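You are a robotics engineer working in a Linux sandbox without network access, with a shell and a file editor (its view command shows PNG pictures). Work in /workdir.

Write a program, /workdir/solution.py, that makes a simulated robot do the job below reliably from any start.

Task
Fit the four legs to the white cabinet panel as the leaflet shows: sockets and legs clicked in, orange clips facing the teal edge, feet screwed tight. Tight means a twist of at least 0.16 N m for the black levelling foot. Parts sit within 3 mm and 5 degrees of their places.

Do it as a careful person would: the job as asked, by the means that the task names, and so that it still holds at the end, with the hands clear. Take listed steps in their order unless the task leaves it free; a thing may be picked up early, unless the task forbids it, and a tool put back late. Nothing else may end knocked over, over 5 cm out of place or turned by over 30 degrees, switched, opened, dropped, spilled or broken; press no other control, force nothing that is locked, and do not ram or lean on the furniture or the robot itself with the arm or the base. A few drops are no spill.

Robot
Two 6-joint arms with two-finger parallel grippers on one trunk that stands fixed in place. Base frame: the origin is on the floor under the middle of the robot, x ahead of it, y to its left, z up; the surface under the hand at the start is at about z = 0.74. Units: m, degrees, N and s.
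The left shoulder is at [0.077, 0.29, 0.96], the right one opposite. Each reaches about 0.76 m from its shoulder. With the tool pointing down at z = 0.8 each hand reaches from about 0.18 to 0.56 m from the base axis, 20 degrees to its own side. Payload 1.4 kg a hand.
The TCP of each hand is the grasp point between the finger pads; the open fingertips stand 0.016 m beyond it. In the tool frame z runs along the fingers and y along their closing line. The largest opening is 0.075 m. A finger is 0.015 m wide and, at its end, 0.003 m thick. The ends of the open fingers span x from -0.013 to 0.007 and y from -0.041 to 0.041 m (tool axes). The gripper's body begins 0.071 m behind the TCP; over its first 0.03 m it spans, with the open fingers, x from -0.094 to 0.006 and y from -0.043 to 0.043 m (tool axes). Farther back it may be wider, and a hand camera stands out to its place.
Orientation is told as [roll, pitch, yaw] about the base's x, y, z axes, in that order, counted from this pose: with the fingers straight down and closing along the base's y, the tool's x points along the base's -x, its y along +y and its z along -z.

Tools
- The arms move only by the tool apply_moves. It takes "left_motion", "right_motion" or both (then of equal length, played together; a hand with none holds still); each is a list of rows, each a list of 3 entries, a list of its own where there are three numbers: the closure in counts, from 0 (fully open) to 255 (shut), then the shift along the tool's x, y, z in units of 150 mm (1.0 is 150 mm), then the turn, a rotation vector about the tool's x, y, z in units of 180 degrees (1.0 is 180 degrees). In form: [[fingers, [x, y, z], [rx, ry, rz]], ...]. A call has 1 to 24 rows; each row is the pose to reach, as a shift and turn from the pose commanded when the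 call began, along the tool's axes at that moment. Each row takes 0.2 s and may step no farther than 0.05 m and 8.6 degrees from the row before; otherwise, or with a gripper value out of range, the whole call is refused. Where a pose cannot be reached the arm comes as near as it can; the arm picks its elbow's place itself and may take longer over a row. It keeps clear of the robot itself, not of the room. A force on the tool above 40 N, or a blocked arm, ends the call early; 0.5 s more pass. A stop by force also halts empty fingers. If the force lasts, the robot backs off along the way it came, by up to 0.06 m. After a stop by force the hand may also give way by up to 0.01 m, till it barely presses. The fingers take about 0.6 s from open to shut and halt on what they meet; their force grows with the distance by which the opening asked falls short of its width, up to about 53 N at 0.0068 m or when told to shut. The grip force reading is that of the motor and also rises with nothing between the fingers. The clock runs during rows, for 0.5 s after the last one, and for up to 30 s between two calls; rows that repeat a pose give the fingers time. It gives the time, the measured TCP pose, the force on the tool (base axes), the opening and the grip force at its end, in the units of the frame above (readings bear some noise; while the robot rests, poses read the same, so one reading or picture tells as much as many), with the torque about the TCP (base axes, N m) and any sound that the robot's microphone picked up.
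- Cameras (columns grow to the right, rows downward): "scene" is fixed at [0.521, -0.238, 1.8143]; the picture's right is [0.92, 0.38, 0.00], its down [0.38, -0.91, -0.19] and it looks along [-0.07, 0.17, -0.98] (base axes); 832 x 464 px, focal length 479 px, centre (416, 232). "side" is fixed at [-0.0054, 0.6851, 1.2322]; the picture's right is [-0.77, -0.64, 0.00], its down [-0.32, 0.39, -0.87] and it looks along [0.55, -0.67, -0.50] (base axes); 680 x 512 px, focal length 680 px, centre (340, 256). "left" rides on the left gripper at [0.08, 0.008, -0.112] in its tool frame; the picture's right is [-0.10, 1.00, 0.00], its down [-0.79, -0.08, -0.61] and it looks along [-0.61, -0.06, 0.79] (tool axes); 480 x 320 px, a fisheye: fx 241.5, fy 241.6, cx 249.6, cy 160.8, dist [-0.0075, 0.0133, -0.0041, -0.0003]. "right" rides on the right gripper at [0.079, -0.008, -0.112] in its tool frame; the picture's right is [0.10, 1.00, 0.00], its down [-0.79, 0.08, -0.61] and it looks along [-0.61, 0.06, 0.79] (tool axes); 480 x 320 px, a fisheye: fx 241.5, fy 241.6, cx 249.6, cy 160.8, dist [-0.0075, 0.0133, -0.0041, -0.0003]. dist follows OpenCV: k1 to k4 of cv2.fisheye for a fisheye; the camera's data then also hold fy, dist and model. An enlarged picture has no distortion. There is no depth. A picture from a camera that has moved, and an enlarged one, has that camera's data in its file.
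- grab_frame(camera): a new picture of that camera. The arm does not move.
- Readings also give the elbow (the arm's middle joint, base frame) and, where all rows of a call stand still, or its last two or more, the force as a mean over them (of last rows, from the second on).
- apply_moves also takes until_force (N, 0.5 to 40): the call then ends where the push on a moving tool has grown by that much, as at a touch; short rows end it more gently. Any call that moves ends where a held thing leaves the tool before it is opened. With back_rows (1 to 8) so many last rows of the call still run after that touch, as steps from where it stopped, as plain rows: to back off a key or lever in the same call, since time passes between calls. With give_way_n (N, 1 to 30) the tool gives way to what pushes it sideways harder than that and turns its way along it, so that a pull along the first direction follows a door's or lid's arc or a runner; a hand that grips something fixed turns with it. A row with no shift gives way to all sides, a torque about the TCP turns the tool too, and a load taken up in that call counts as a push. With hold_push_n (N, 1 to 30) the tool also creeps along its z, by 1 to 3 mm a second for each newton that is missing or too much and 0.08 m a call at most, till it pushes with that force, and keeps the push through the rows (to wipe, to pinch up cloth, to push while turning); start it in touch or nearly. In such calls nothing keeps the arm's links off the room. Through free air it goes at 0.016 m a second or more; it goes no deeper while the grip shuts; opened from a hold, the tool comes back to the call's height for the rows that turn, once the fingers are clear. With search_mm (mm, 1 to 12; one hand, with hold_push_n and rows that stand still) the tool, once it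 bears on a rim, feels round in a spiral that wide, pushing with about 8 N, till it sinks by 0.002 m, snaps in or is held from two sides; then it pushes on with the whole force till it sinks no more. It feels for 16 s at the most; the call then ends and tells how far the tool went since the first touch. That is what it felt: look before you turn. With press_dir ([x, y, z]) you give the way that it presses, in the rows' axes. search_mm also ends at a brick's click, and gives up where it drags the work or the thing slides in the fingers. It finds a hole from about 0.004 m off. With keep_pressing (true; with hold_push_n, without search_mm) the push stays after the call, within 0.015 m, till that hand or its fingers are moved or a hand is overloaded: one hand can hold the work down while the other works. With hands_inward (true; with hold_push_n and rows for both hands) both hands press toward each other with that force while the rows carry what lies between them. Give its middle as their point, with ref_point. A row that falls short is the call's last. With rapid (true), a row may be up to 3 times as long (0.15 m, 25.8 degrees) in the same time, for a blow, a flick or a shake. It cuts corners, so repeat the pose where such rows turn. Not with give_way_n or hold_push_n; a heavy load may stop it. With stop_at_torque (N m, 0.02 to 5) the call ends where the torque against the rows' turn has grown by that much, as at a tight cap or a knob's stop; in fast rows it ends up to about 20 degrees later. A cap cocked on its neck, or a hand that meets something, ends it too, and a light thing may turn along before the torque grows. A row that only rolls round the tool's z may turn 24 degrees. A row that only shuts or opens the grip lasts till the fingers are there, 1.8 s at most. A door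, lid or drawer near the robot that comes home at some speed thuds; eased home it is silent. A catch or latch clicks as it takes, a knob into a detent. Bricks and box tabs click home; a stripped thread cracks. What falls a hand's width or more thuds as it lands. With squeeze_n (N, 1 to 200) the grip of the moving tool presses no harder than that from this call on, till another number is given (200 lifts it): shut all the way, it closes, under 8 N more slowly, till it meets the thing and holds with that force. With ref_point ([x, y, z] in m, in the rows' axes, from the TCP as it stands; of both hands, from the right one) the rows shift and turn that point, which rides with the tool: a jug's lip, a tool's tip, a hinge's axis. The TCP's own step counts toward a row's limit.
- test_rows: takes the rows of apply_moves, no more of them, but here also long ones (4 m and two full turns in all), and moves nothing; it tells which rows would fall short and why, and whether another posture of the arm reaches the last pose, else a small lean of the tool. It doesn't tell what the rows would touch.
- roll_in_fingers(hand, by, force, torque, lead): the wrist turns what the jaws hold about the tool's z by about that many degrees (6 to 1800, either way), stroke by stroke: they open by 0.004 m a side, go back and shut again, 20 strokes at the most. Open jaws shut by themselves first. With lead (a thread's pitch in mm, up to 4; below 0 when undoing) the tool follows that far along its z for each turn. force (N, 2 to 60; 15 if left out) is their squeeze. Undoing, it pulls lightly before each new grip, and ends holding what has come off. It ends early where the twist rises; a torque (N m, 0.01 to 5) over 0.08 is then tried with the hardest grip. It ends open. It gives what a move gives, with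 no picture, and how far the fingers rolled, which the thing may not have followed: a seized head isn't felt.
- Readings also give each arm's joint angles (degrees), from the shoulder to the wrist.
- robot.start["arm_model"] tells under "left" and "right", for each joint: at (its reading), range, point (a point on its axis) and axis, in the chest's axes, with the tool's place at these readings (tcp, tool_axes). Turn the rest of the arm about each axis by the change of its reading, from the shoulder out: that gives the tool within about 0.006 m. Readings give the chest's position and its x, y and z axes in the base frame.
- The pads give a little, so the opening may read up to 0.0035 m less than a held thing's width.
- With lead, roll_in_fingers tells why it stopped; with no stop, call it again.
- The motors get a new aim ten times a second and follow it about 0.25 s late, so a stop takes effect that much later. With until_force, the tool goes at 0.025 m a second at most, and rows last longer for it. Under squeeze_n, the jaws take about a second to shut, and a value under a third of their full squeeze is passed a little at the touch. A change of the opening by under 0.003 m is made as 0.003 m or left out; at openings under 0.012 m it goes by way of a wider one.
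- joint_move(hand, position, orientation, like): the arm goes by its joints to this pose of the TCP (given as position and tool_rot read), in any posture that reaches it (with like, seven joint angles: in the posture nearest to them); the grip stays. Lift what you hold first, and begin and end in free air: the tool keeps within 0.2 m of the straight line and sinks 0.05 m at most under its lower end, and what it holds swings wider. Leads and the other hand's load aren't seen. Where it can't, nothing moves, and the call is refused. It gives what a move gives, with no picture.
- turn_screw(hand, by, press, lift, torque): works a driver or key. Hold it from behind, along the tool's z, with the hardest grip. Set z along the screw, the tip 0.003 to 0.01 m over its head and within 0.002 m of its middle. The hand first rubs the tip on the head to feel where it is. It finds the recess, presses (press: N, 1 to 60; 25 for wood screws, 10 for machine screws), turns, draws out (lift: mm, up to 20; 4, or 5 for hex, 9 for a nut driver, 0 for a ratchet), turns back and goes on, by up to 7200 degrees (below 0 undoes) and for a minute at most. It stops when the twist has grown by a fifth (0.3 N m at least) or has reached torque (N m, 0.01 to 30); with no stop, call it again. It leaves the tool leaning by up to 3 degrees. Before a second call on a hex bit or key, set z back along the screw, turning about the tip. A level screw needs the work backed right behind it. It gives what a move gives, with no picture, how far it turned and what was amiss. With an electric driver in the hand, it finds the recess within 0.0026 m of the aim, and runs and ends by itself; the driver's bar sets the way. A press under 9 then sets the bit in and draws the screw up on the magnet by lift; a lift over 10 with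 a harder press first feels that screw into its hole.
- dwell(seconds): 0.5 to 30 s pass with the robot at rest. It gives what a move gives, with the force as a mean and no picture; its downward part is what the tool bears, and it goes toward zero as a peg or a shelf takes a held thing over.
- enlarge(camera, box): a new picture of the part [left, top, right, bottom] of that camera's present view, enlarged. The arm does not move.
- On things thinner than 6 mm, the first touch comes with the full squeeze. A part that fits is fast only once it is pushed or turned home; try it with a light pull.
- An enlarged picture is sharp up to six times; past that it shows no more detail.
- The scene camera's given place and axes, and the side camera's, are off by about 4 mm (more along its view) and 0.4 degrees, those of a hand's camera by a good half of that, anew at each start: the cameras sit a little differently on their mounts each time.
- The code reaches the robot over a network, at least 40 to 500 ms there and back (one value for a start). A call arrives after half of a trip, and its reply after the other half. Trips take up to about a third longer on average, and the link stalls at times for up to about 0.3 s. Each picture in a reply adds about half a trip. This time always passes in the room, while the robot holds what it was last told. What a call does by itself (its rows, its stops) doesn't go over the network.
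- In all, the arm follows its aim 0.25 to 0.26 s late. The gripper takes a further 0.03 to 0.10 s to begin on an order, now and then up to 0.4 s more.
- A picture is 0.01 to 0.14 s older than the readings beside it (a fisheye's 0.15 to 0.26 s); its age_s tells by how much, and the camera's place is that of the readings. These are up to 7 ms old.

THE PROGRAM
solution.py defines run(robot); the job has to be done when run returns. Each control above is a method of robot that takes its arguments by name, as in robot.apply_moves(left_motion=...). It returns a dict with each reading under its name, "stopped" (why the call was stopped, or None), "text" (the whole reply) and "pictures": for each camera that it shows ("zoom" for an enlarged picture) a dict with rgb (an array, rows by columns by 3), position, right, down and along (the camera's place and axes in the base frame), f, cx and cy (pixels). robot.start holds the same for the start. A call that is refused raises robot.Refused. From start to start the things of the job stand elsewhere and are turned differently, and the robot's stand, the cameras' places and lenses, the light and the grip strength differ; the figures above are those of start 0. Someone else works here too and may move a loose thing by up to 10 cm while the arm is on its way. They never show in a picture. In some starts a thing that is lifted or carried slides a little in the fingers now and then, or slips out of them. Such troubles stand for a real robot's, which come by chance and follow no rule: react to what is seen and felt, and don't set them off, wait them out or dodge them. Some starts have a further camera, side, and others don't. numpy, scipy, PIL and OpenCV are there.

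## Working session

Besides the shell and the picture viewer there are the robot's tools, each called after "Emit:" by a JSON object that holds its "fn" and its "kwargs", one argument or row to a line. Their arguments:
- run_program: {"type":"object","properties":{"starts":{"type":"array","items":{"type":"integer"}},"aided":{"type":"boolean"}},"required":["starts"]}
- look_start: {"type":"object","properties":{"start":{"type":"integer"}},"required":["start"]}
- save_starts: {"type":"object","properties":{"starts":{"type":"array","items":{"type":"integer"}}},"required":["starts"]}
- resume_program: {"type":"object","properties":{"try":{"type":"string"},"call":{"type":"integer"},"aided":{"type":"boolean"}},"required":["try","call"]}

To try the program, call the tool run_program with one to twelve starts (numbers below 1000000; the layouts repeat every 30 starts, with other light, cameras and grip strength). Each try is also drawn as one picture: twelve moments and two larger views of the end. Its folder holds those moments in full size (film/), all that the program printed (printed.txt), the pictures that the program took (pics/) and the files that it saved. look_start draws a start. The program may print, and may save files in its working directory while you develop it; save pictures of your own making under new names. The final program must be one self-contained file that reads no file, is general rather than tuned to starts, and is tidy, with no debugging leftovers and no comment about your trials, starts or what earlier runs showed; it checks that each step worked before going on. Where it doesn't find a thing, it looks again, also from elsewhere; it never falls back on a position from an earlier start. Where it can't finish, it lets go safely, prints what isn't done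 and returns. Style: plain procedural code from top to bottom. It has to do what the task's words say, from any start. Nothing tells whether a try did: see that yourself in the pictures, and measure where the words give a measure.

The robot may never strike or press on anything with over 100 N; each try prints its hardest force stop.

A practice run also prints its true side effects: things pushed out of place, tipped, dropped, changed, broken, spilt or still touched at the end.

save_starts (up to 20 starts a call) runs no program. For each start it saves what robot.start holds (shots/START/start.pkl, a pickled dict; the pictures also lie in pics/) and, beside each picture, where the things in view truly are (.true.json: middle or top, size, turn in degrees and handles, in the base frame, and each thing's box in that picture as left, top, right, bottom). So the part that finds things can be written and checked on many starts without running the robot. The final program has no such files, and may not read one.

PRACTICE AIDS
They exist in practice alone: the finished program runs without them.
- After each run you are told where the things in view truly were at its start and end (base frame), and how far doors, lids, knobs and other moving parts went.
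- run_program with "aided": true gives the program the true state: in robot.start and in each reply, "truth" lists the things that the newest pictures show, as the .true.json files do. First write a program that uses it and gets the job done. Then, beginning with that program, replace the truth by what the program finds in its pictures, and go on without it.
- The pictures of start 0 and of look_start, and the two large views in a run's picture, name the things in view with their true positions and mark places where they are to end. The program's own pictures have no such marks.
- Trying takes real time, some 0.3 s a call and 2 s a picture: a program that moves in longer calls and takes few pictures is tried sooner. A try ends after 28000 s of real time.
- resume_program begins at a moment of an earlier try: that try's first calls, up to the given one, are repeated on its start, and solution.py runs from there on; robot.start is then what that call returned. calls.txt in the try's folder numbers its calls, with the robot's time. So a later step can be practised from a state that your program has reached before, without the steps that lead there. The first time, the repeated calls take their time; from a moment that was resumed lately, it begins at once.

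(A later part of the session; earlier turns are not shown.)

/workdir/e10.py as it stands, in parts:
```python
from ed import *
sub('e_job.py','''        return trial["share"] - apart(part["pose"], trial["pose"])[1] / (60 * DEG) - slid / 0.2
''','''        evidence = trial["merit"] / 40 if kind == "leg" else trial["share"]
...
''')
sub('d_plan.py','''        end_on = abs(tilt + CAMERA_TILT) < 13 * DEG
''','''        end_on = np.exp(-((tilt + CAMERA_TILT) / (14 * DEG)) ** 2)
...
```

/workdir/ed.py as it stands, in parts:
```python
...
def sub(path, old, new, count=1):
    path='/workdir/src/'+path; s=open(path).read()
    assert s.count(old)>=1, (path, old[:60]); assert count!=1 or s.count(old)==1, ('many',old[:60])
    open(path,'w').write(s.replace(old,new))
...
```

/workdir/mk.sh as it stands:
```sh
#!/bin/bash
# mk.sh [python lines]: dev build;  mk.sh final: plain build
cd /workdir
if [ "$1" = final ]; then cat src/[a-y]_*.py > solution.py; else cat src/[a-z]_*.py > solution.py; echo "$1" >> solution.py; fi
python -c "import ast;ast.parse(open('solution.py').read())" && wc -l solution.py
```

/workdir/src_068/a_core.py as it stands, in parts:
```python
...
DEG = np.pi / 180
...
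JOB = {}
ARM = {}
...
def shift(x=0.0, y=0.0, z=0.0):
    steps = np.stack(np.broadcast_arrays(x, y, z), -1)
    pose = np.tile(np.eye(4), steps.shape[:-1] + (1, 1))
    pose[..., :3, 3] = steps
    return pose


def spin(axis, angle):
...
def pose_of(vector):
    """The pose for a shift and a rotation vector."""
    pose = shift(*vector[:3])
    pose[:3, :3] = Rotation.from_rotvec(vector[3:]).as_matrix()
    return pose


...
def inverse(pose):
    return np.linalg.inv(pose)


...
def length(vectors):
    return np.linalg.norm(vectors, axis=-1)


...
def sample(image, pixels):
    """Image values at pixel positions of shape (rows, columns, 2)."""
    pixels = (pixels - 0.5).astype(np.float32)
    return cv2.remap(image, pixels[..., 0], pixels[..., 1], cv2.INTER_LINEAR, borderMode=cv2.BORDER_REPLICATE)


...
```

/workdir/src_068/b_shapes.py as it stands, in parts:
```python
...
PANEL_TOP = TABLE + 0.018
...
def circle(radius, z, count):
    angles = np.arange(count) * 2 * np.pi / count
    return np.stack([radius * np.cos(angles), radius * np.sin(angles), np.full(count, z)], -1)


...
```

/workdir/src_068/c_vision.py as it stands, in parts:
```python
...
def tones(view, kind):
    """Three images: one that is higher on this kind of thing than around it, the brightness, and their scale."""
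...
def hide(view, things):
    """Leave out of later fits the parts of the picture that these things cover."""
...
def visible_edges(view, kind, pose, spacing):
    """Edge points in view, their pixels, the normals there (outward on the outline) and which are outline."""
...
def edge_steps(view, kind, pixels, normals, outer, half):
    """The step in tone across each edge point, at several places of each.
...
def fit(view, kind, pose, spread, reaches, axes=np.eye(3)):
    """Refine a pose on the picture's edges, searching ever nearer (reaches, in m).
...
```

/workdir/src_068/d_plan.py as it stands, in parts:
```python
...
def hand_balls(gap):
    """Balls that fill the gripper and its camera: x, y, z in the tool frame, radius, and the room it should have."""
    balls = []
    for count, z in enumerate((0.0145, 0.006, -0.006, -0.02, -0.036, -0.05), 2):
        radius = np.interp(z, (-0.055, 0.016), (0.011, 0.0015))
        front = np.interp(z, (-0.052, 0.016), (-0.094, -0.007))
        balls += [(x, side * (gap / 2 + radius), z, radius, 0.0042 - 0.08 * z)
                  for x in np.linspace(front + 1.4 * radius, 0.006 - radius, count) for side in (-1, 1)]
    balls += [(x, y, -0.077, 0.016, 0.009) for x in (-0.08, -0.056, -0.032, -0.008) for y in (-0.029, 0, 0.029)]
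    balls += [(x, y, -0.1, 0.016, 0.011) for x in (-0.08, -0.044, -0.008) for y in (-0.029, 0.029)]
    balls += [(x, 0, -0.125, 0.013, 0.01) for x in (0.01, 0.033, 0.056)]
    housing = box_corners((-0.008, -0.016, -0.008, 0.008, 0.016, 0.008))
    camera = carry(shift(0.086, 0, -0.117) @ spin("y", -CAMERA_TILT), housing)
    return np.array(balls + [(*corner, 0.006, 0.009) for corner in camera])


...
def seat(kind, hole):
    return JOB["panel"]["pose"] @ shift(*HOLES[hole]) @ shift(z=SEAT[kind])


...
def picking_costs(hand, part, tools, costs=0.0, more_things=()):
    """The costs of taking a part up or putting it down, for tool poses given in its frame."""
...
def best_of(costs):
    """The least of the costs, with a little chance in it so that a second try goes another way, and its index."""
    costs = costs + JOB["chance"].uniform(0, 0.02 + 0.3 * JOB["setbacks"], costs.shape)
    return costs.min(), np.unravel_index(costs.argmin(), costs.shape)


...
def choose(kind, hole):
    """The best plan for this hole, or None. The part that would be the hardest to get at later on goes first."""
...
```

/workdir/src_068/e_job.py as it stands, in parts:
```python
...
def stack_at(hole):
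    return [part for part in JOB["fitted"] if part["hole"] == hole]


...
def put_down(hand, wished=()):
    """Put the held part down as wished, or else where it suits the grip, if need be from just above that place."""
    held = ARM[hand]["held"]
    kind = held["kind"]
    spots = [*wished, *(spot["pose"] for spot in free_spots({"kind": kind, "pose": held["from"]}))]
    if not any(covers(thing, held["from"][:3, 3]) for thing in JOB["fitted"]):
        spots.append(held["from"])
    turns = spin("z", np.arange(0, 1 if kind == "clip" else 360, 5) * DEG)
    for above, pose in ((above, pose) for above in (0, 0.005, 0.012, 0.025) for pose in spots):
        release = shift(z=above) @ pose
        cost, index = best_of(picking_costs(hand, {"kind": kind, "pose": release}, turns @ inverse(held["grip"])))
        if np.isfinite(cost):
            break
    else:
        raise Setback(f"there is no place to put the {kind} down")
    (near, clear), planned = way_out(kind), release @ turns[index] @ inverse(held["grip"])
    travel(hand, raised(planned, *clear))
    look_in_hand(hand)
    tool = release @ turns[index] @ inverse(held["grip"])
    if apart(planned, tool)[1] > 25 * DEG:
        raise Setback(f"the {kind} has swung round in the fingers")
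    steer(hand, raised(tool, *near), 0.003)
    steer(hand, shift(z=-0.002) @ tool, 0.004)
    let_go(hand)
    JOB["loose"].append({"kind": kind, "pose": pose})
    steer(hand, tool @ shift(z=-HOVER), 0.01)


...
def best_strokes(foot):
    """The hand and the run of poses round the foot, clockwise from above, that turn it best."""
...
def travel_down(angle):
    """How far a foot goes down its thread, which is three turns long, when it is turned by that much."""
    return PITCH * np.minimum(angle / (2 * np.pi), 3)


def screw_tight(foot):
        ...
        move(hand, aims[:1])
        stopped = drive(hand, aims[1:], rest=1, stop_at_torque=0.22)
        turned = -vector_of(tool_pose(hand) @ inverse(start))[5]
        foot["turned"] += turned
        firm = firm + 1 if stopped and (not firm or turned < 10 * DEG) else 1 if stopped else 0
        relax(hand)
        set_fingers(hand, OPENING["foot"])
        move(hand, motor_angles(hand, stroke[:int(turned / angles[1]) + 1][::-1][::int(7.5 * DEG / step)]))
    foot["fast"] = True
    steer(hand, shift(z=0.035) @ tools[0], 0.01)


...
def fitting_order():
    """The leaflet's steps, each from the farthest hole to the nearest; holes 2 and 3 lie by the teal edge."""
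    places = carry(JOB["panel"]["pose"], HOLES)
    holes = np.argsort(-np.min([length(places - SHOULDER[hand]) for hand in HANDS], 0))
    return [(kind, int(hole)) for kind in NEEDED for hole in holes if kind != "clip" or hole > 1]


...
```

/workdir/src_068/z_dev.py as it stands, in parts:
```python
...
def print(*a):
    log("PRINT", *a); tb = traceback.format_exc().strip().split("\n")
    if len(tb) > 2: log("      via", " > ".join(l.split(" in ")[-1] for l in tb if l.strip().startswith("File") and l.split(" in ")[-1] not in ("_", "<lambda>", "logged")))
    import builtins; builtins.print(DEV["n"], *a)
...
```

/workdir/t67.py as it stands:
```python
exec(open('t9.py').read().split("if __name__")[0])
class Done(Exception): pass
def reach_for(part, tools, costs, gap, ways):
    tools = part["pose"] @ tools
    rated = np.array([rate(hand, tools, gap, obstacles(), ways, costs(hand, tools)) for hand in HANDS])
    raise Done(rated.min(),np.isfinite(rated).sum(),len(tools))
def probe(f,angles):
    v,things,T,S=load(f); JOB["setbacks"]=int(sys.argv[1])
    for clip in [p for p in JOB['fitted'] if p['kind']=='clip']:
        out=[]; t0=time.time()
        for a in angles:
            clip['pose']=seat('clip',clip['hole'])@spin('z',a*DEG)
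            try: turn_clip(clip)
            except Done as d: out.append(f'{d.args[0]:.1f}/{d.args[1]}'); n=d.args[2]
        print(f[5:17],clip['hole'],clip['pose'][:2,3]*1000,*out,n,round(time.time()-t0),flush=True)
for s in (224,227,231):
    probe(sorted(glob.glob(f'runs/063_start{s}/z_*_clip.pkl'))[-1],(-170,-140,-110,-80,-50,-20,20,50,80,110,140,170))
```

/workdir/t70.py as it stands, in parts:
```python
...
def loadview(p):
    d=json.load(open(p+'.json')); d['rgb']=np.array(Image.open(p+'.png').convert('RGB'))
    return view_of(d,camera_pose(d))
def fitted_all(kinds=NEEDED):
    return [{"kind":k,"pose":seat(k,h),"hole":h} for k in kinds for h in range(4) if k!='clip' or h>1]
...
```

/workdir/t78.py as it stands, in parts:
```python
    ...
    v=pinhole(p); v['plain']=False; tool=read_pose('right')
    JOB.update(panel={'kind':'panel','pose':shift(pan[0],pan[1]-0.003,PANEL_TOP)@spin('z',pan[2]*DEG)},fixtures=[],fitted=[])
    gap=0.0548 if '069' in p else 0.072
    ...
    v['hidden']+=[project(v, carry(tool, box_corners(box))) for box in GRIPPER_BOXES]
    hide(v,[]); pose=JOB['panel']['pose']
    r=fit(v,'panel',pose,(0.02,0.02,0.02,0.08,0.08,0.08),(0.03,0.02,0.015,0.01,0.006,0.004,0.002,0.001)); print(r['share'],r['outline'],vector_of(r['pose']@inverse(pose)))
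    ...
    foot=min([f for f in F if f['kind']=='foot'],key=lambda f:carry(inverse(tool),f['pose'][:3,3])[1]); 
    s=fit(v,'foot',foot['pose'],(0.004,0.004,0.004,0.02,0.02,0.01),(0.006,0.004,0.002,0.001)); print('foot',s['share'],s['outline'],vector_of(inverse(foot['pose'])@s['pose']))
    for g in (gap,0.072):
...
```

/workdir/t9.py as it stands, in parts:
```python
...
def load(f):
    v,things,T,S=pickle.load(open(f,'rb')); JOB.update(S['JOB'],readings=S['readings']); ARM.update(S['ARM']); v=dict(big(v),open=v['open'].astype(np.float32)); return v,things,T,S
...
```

View /workdir/o.png

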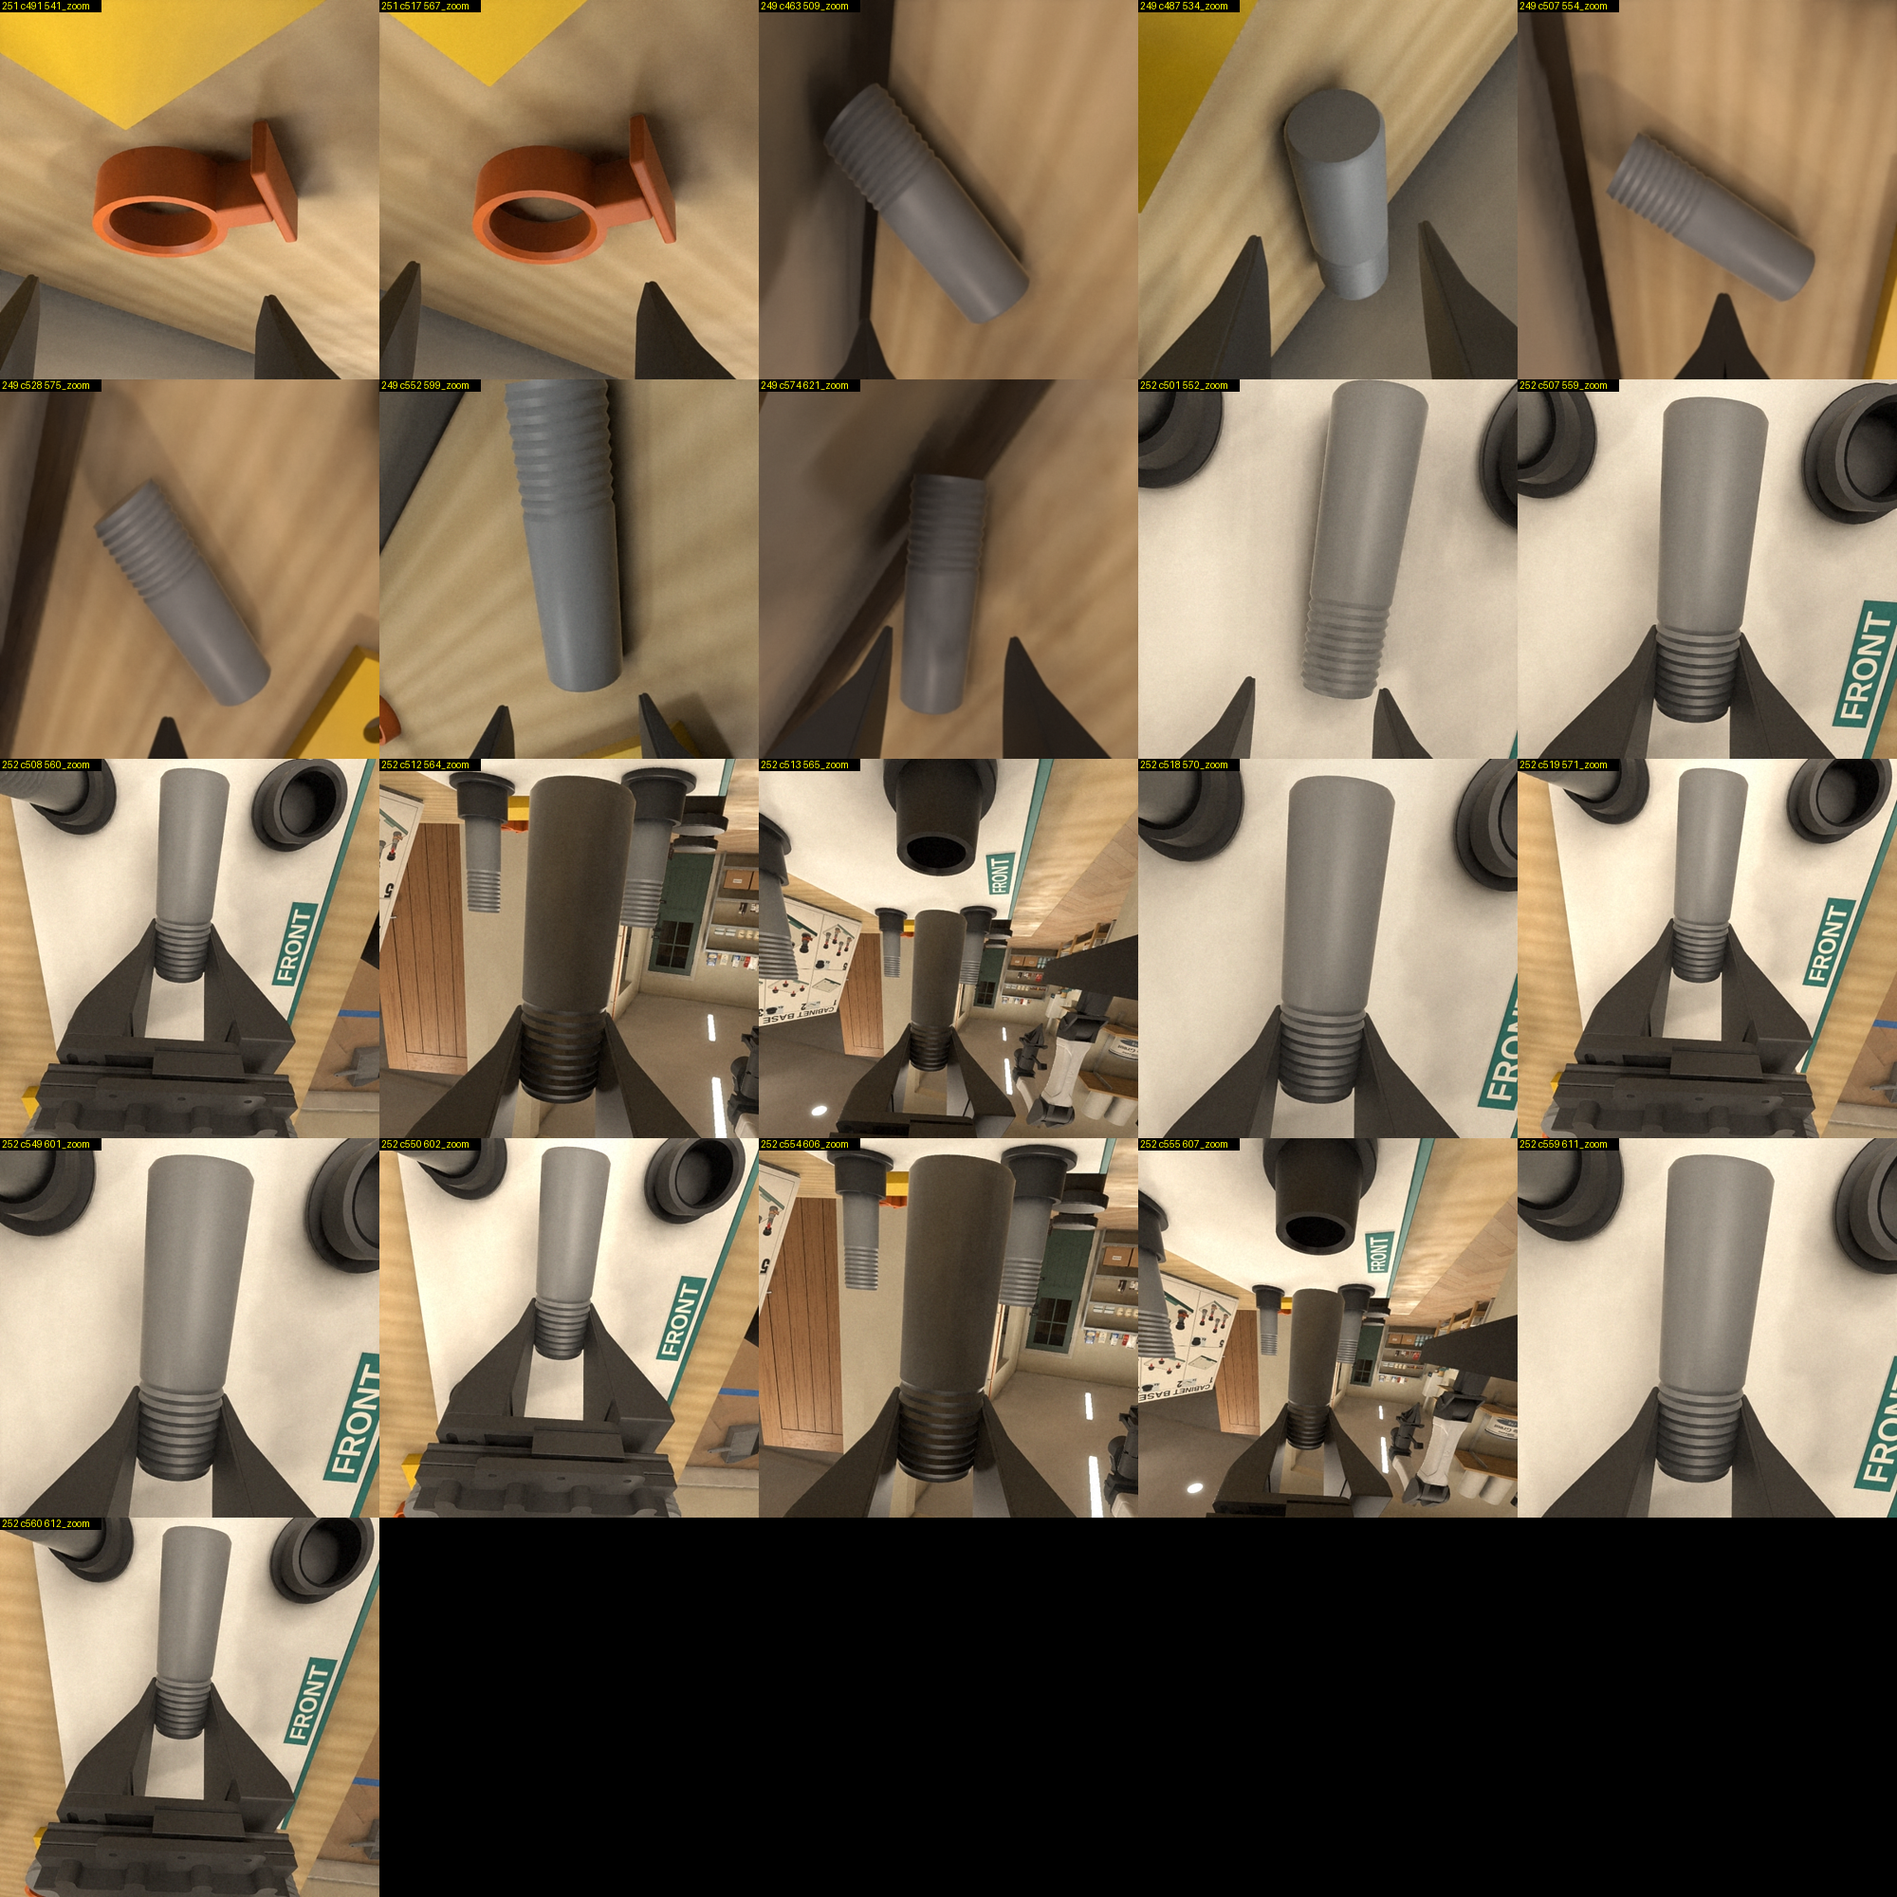

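```bash
cd /workdir && sed -i "s/fixtures=\[\],fitted=\[\])/fixtures=[],fitted=[],table=(0.2,0.45,-0.35))/; s/hide(v,\[\]); pose=JOB/hide(v,fitted_all(['socket','leg'])); pose=JOB/; s/^    s=fit(v,'foot'/    hide(v,[]); s=fit(v,'foot'/" t78.py && python t78.py && python -c "
from PIL import Image
i=Image.open('/workdir/o.png'); i.save('/workdir/o.png')"
```

```text
0.597751292267016 112 [ 0.0031  0.0442 -0.0026  0.0573 -0.0036 -0.0046]
foot 0.49344710646004514 87 [ 0.0121 -0.0013 -0.0001 -0.0148  0.0299  0.0007]
 gap 0.0548 room 0.021816478949318492 [-0.044 -0.029 -0.1    0.016  0.011]
 gap 0.0548 room 0.01312471974258365 [-0.008 -0.029 -0.1    0.016  0.011]
 gap 0.072 room 0.021816478949318492 [-0.044 -0.029 -0.1    0.016  0.011]
 gap 0.072 room 0.01312471974258365 [-0.008 -0.029 -0.1    0.016  0.011]
[[-0.0198 -0.0564 -0.104 ]
 [-0.0129 -0.0572 -0.106 ]
 [-0.0314 -0.0589 -0.102 ]
 [-0.0129 -0.0599 -0.0961]
 [-0.0047 -0.061  -0.1094]
 [-0.0291 -0.0621 -0.0928]
 [-0.0013 -0.0639 -0.1113]
 [ 0.0001 -0.0656 -0.1122]]
0.9618254910344662 115 [ 0.0156 -0.0062 -0.0037 -0.0151 -0.0161 -0.003 ]
foot 0.735879634000078 79 [ 0.0018  0.0007  0.0002  0.0031 -0.0007  0.    ]
 gap 0.072 room 0.007170269818067187 [-0.0164 -0.0463 -0.05    0.0103  0.0082]
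 gap 0.072 room 0.0069016823544334645 [-0.0164 -0.0463 -0.05    0.0103  0.0082]
 gap 0.072 room 0.007170269818067187 [-0.0164 -0.0463 -0.05    0.0103  0.0082]
 gap 0.072 room 0.0069016823544334645 [-0.0164 -0.0463 -0.05    0.0103  0.0082]
[[-0.0161 -0.0518 -0.0747]
 [-0.0091 -0.0526 -0.0765]
 [-0.0277 -0.0544 -0.073 ]
 [-0.0094 -0.0553 -0.0666]
 [-0.0008 -0.0564 -0.0796]
 [-0.0257 -0.0576 -0.0637]
 [ 0.0027 -0.0593 -0.0814]
 [ 0.0042 -0.0609 -0.0823]]
```

```bash
cd /workdir && cat > /tmp/e2.py <<'E'
from ed import *
sub('d_plan.py','''    balls += [(x, y, -0.077, 0.016, 0.009) for x''','''    balls += [(x, side * (gap / 2 + 0.013), -0.06, 0.012, 0.008) for x in np.linspace(-0.083, -0.005, 6)
              for side in (-1, 1)]
    balls += [(x, y, -0.077, 0.016, 0.009) for x''')
sub('e_job.py','''    foot["fast"] = True
''','''    foot.update(fast=True, pose=shift(z=-travel_down(np.inf)) @ foot["pose"])
''')
sub('e_job.py','''    for above, pose in ((above, pose) for above in (0, 0.005, 0.012, 0.025) for pose in spots):
        release = shift(z=above) @ pose
        cost, index = best_of(picking_costs(hand, {"kind": kind, "pose": release}, turns @ inverse(held["grip"])))
        if np.isfinite(cost):
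            break
''','''    rounds = [(0, 0.5 + 0.3 * JOB["setbacks"])] * (not wished) + [(above, np.inf) for above in (0, 0.005, 0.012, 0.025)]
    for above, bar, pose in ((above, bar, pose) for above, bar in rounds for pose in spots):
        release = shift(z=above) @ pose
        cost, index = best_of(picking_costs(hand, {"kind": kind, "pose": release}, turns @ inverse(held["grip"])))
        if cost < bar:
            break
''')
sub('e_job.py','''"""Put the held part down as wished, or else where it suits the grip, if need be from just above that place."""''','''"""Put the held part down as wished, or else where the hand has room, if need be from just above that place."""''')
E
PYTHONPATH=. python /tmp/e2.py && diff -r src_068 src; awk 'length>120' src/[a-e]*.py; cat t9.py | head -30; ls runs/063_start222/*.pkl | sed 's/.*\///' | grep -v '^z_' | tr '\n' ' '; grep -n "state_\|\"s_\|'s_" src/z_dev.py
```

```text
diff -r src_068/d_plan.py src/d_plan.py
24a25,26
>     balls += [(x, side * (gap / 2 + 0.013), -0.06, 0.012, 0.008) for x in np.linspace(-0.083, -0.005, 6)
>               for side in (-1, 1)]
diff -r src_068/e_job.py src/e_job.py
429c429
<     """Put the held part down as wished, or else where it suits the grip, if need be from just above that place."""
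---
>     """Put the held part down as wished, or else where the hand has room, if need be from just above that place."""
436c436,437
<     for above, pose in ((above, pose) for above in (0, 0.005, 0.012, 0.025) for pose in spots):
---
>     rounds = [(0, 0.5 + 0.3 * JOB["setbacks"])] * (not wished) + [(above, np.inf) for above in (0, 0.005, 0.012, 0.025)]
>     for above, bar, pose in ((above, bar, pose) for above, bar in rounds for pose in spots):
439c440
<         if np.isfinite(cost):
---
>         if cost < bar:
688c689
<     foot["fast"] = True
---
>     foot.update(fast=True, pose=shift(z=-travel_down(np.inf)) @ foot["pose"])
exec(open('/workdir/offl.py').read())
np.set_printoptions(precision=1)
def load(f):
    v,things,T,S=pickle.load(open(f,'rb')); JOB.update(S['JOB'],readings=S['readings']); ARM.update(S['ARM']); v=dict(big(v),open=v['open'].astype(np.float32)); return v,things,T,S
if __name__=='__main__':
  for f,hole,H in (('025_start0/z_0069',0,(530,75)),('025_start0/z_0111',0,(530,75)),('025_start0/z_0230',0,(530,75)),('025_start0/z_0268',1,(530,-135)),('020_start0/z_0145',2,(380,75)),('020_start0/z_0246',3,(380,-135))):
    v,things,T,S=load(f'runs/{f}_hole.pkl'); hand=[h for h in HANDS if ARM[h]['held']][0]
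    part=held_part(hand); hide(v,[]); r=fit(v,'socket',part['pose'],(0.01,0.01,0.01,0.2,0.2,0.2),(0.003,0.002,0.001,0.001))
    t,_=true_of(T,part); true=np.array(t['centre'])*1000-(*H,758); c=middle('socket',r['pose']); ray=unit(c-v['pose'][:3,3])
    hide(v,[part]+JOB['loose']+JOB['fitted']); p=fit(v,'panel',things[-1]['pose'],(0.02,0.02,0.02,0.1,0.1,0.1),(0.003,0.002,0.001,0.001))
    h0=carry(things[-1]['pose'],HOLES[hole]); h1=carry(p['pose'],HOLES[hole])
    print(f,'ray',ray,'same pic vs hand pic',(c-middle('socket',part['pose']))*1000,'rel err',(c-h0)*1000-true,'free panel',(h1-h0)*1000, vector_of(p['pose']@inverse(JOB['panel']['pose']))[3:]/DEG)
cal_0040.pkl cal_0076.pkl s_0009.pkl s_0086.pkl s_0121.pkl s_0155.pkl s_0191.pkl s_0229.pkl s_0277.pkl s_0326.pkl s_0399.pkl s_0468.pkl s_0509.pkl s_0555.pkl s_0683.pkl s_0808.pkl s_0933.pkl s_1052.pkl s_1102.pkl state_0009.pkl state_0086.pkl state_0121.pkl state_0155.pkl state_0191.pkl state_0229.pkl state_0277.pkl state_0326.pkl state_0399.pkl state_0468.pkl state_0509.pkl state_0555.pkl state_0683.pkl state_0808.pkl state_0933.pkl state_1052.pkl state_1102.pkl 60:    old(); DEV["truth"] = DEV["whole_truth"]; pickle.dump((DEV["truth"], state()), open(f"s_{DEV['n']:04d}.pkl", "wb"))
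154:        pickle.dump(state(), open(f"state_{DEV['n']:04d}.pkl", "wb"))
```

```bash
cd /workdir && sed -n 50,62p src/z_dev.py; grep -n "def state" -A4 src/z_dev.py; cat > t79.py <<'E'
import sys,os
os.environ['OMP_NUM_THREADS']='1'; os.environ['OPENBLAS_NUM_THREADS']='1'
exec(open('offl.py').read())
new_balls=hand_balls
def old_balls(gap):
    b=new_balls(gap); return b[b[:,2]!=-0.06]
def desc(p): return 'none' if not p else '%s%.1f'%('drag' if 'stroke' in p else 'stage' if 'spot' in p else '',p['cost'])
runs=sorted(glob.glob('runs/063_*')+glob.glob('runs/058_*'))[int(sys.argv[1])::2]
for run in runs:
    out=[];seen=set();t0=time.time()
    for f in sorted(glob.glob(run+'/s_*.pkl'))[1:]:
        T,S=pickle.load(open(f,'rb')); JOB.update(S['JOB'],readings=S['readings']); ARM.update(S['ARM']); JOB['setbacks']=0
        todo=[(k,h) for k,h in fitting_order() if not any(p['kind']==k for p in stack_at(h))]
        if not todo or todo[0] in seen: continue
        seen.add(todo[0]); r=[]
        for hand_balls in (old_balls,new_balls):
            if hand_balls is new_balls:
                for p in JOB['fitted']:
                    if p['kind']=='foot' and p['fast']: p['pose']=shift(z=-0.012)@p['pose']
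            JOB['chance']=np.random.default_rng(1); p=choose(*todo[0]); d=desc(p)
            if todo[0][0]=='foot':
                foot={'kind':'foot','hole':todo[0][1],'pose':seat('foot',todo[0][1])}; JOB['fitted'].append(foot)
                try: d+='/%d'%len(best_strokes(foot)[1])
                except Setback: d+='/X'
                JOB['fitted'].pop()
            r.append(d)
        if r[0]!=r[1]: out.append('%s%d %s>%s'%(todo[0][0][0],todo[0][1],*r))
    print(run[5:],len(seen),'%ds'%(time.time()-t0),' | '.join(out),flush=True)
E
(timeout 3000 python t79.py 0 > t79_0.txt 2>&1 &) ; timeout 570 python t79.py 1 > t79_1.txt 2>&1; cat t79_0.txt t79_1.txt
```

```text
    if DEV.get("calibrating"): DEV["calibrating"].append((dict(DEV["view"], rgb=DEV["view"]["rgb"].astype(np.uint8)), pickle.loads(pickle.dumps(state())), DEV["truth"]))
    return DEV["view"]
@hook("sharp_scene")
def _(old, *a):
    DEV["whole_truth"] = DEV["truth"]; DEV["view"] = old(*a); return DEV["view"]
@hook("fit")
def _(old, *a):
    r = old(*a); DEV.setdefault("fits", []).append(r); return r
@hook("survey")
def _(old):
    old(); DEV["truth"] = DEV["whole_truth"]; pickle.dump((DEV["truth"], state()), open(f"s_{DEV['n']:04d}.pkl", "wb"))
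    t = near_truth("panel", 0)
    if t: DEV["off"] = (carry(JOB["panel"]["pose"], (0.003, 0, 0)) - t["centre"]) * (1, 1, 0)
44:def state():
45-    return {"JOB": {k: v for k, v in JOB.items() if k not in ("robot", "readings")}, "ARM": ARM, "off": DEV.get("off", 0), "n": DEV["n"],
46-            "readings": {k: v for k, v in JOB["readings"].items() if k not in ("pictures", "truth", "text")}}
47-@hook("hand_view")
48-def _(old, *a):
058_start210 14 38s 
058_start212 14 32s l1 3.5>3.7
058_start214 14 35s 
058_start216 14 31s f2 0.2/22>0.3/22
058_start219 14 54s l0 stage6.9>stage7.2
058_start233 14 37s 
063_start222 14 36s f3 0.3/22>0.4/22
063_start224 14 48s 
063_start226 14 36s 
063_start228 14 35s 
063_start230 14 46s c2 stage4.8>stage4.9
063_start232 14 59s 
058_start211 14 54s l1 2.3>2.5
058_start213 14 49s 
058_start215 14 65s 
058_start218 14 63s 
058_start221 14 38s s3 0.5>0.6 | l1 1.4>2.5 | l3 stage6.9>stage7.0
058_start247 8 116s l0 drag13.3>drag13.8 | l1 drag13.7>drag14.1 | l2 drag13.4>drag13.9 | l3 drag17.0>drag18.6
063_start223 14 36s 
063_start225 6 22s 
063_start227 14 56s 
063_start229 14 31s 
```

```bash
cd /workdir && tail -n 1 t79_0.txt; timeout 300 python t67.py 0 | tail -8; cat > t80.py <<'E'
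exec(open('t70.py').read().split("if __name__")[0])
ims=[]
for n in (565,607):
    v=loadview('runs/068_start252/pics/%d_zoom'%n); v['plain']=False
    JOB.update(panel={'kind':'panel','pose':shift(0.419,-0.039,PANEL_TOP)@spin('z',178*DEG)},fixtures=[],fitted=[],table=(0.2,0.45,-0.35))
    best=None
    for k in range(40):
        hide(v,[]); g=pose_of(np.random.default_rng(k).normal(0,[.006,.006,.006,0,0,0]))@JOB['panel']['pose']
        r=fit(v,'panel',g,(0.02,0.02,0.02,0.08,0.08,0.08),(0.03,0.02,0.015,0.01,0.006,0.004,0.002,0.001))
        if not best or r['merit']>best['merit']: best=r
    print(best['share'],best['outline'],v['pose'][:3,3])
    JOB['panel']['pose']=best['pose']
    F=[f for f in fitted_all(['socket','leg']) if not (f['kind']=='leg' and length(f['pose'][:2,3]-(0.34,-0.14))<0.05)]
    hide(v,F); r=fit(v,'panel',best['pose'],(0.005, 0.005, 0.002, 0.015, 0.015, 0.03),(0.01, 0.007, 0.005, 0.003, 0.002, 0.001)); print(r['share'],r['outline'])
    im=np.ascontiguousarray(v['rgb'].astype(np.uint8)); _,px,nm,outer=visible_edges(v,'panel',r['pose'],0.004)
    st=edge_steps(v,'panel',px[:,None]+np.arange(-1.5,1.6,0.5)[:,None]*nm[:,None],nm,outer,1.0).max(1)/sample(tones(v,'panel')[2],px[:,None])[:,0]
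    sh=sample(v['open'],px[:,None])[:,0]>0.99
    for p,s,o,h in zip(px,st,outer,sh):
        if h: cv2.circle(im,(int(p[0]),int(p[1])),1,(0,255,0) if s>0.15 else (255,0,0),-1)
    ims.append(im[:im.shape[0]//2])
Image.fromarray(np.vstack(ims)).save('o.png')
E
python t80.py
```

```text
063_start232 14 59s 
063_start224 3 [574.1  -7.7] inf/0 inf/0 2.4/8 1.2/58 0.4/104 0.4/203 3.1/18 19.9/1 inf/0 inf/0 inf/0 6.3/14 5913 12
063_start224 2 [364.2  -5.6] 9.4/3 6.3/4 1.3/38 0.7/113 0.1/249 0.0/421 0.6/380 1.1/215 0.9/129 3.3/22 8.3/2 1.0/43 5947 18
063_start227 2 [563.9 124.9] 2.6/15 inf/0 inf/0 inf/0 17.9/1 2.4/25 0.7/142 0.4/60 0.8/54 4.3/5 inf/0 inf/0 5931 13
063_start227 3 [354. 131.] 0.5/11 9.8/4 1.4/56 0.4/197 0.7/273 0.5/457 0.2/193 0.2/86 1.2/53 4.3/15 inf/0 3.5/11 6034 18
063_start231 3 [ 528.4 -100.4] inf/0 13.6/1 2.7/13 1.2/72 0.3/85 0.1/189 1.4/38 13.5/2 inf/0 inf/0 inf/0 2.1/15 5947 12
063_start231 2 [318.8 -86.2] 4.5/2 inf/0 10.3/4 8.7/8 3.4/28 0.9/86 0.7/427 1.0/249 0.8/177 0.7/31 inf/0 16.9/1 6045 17
0.6118115463118622 207 [ 0.2955 -0.2649  0.8484]
0.8205128205128205 117
0.6179532501304034 206 [ 0.2964 -0.2657  0.8469]
0.847457627118644 118
```

View /workdir/o.png

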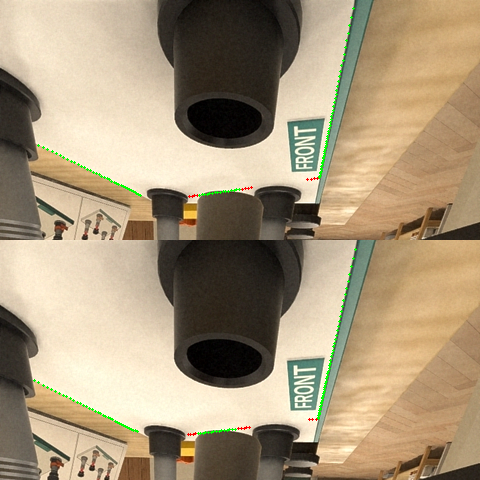

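```bash
cd /workdir && ./mk.sh final && awk 'length>120' solution.py | wc -l && cp solution.py solution_071.py && rm -rf src_071 && cp -r src src_071
```

```text
2160 solution.py
0
```

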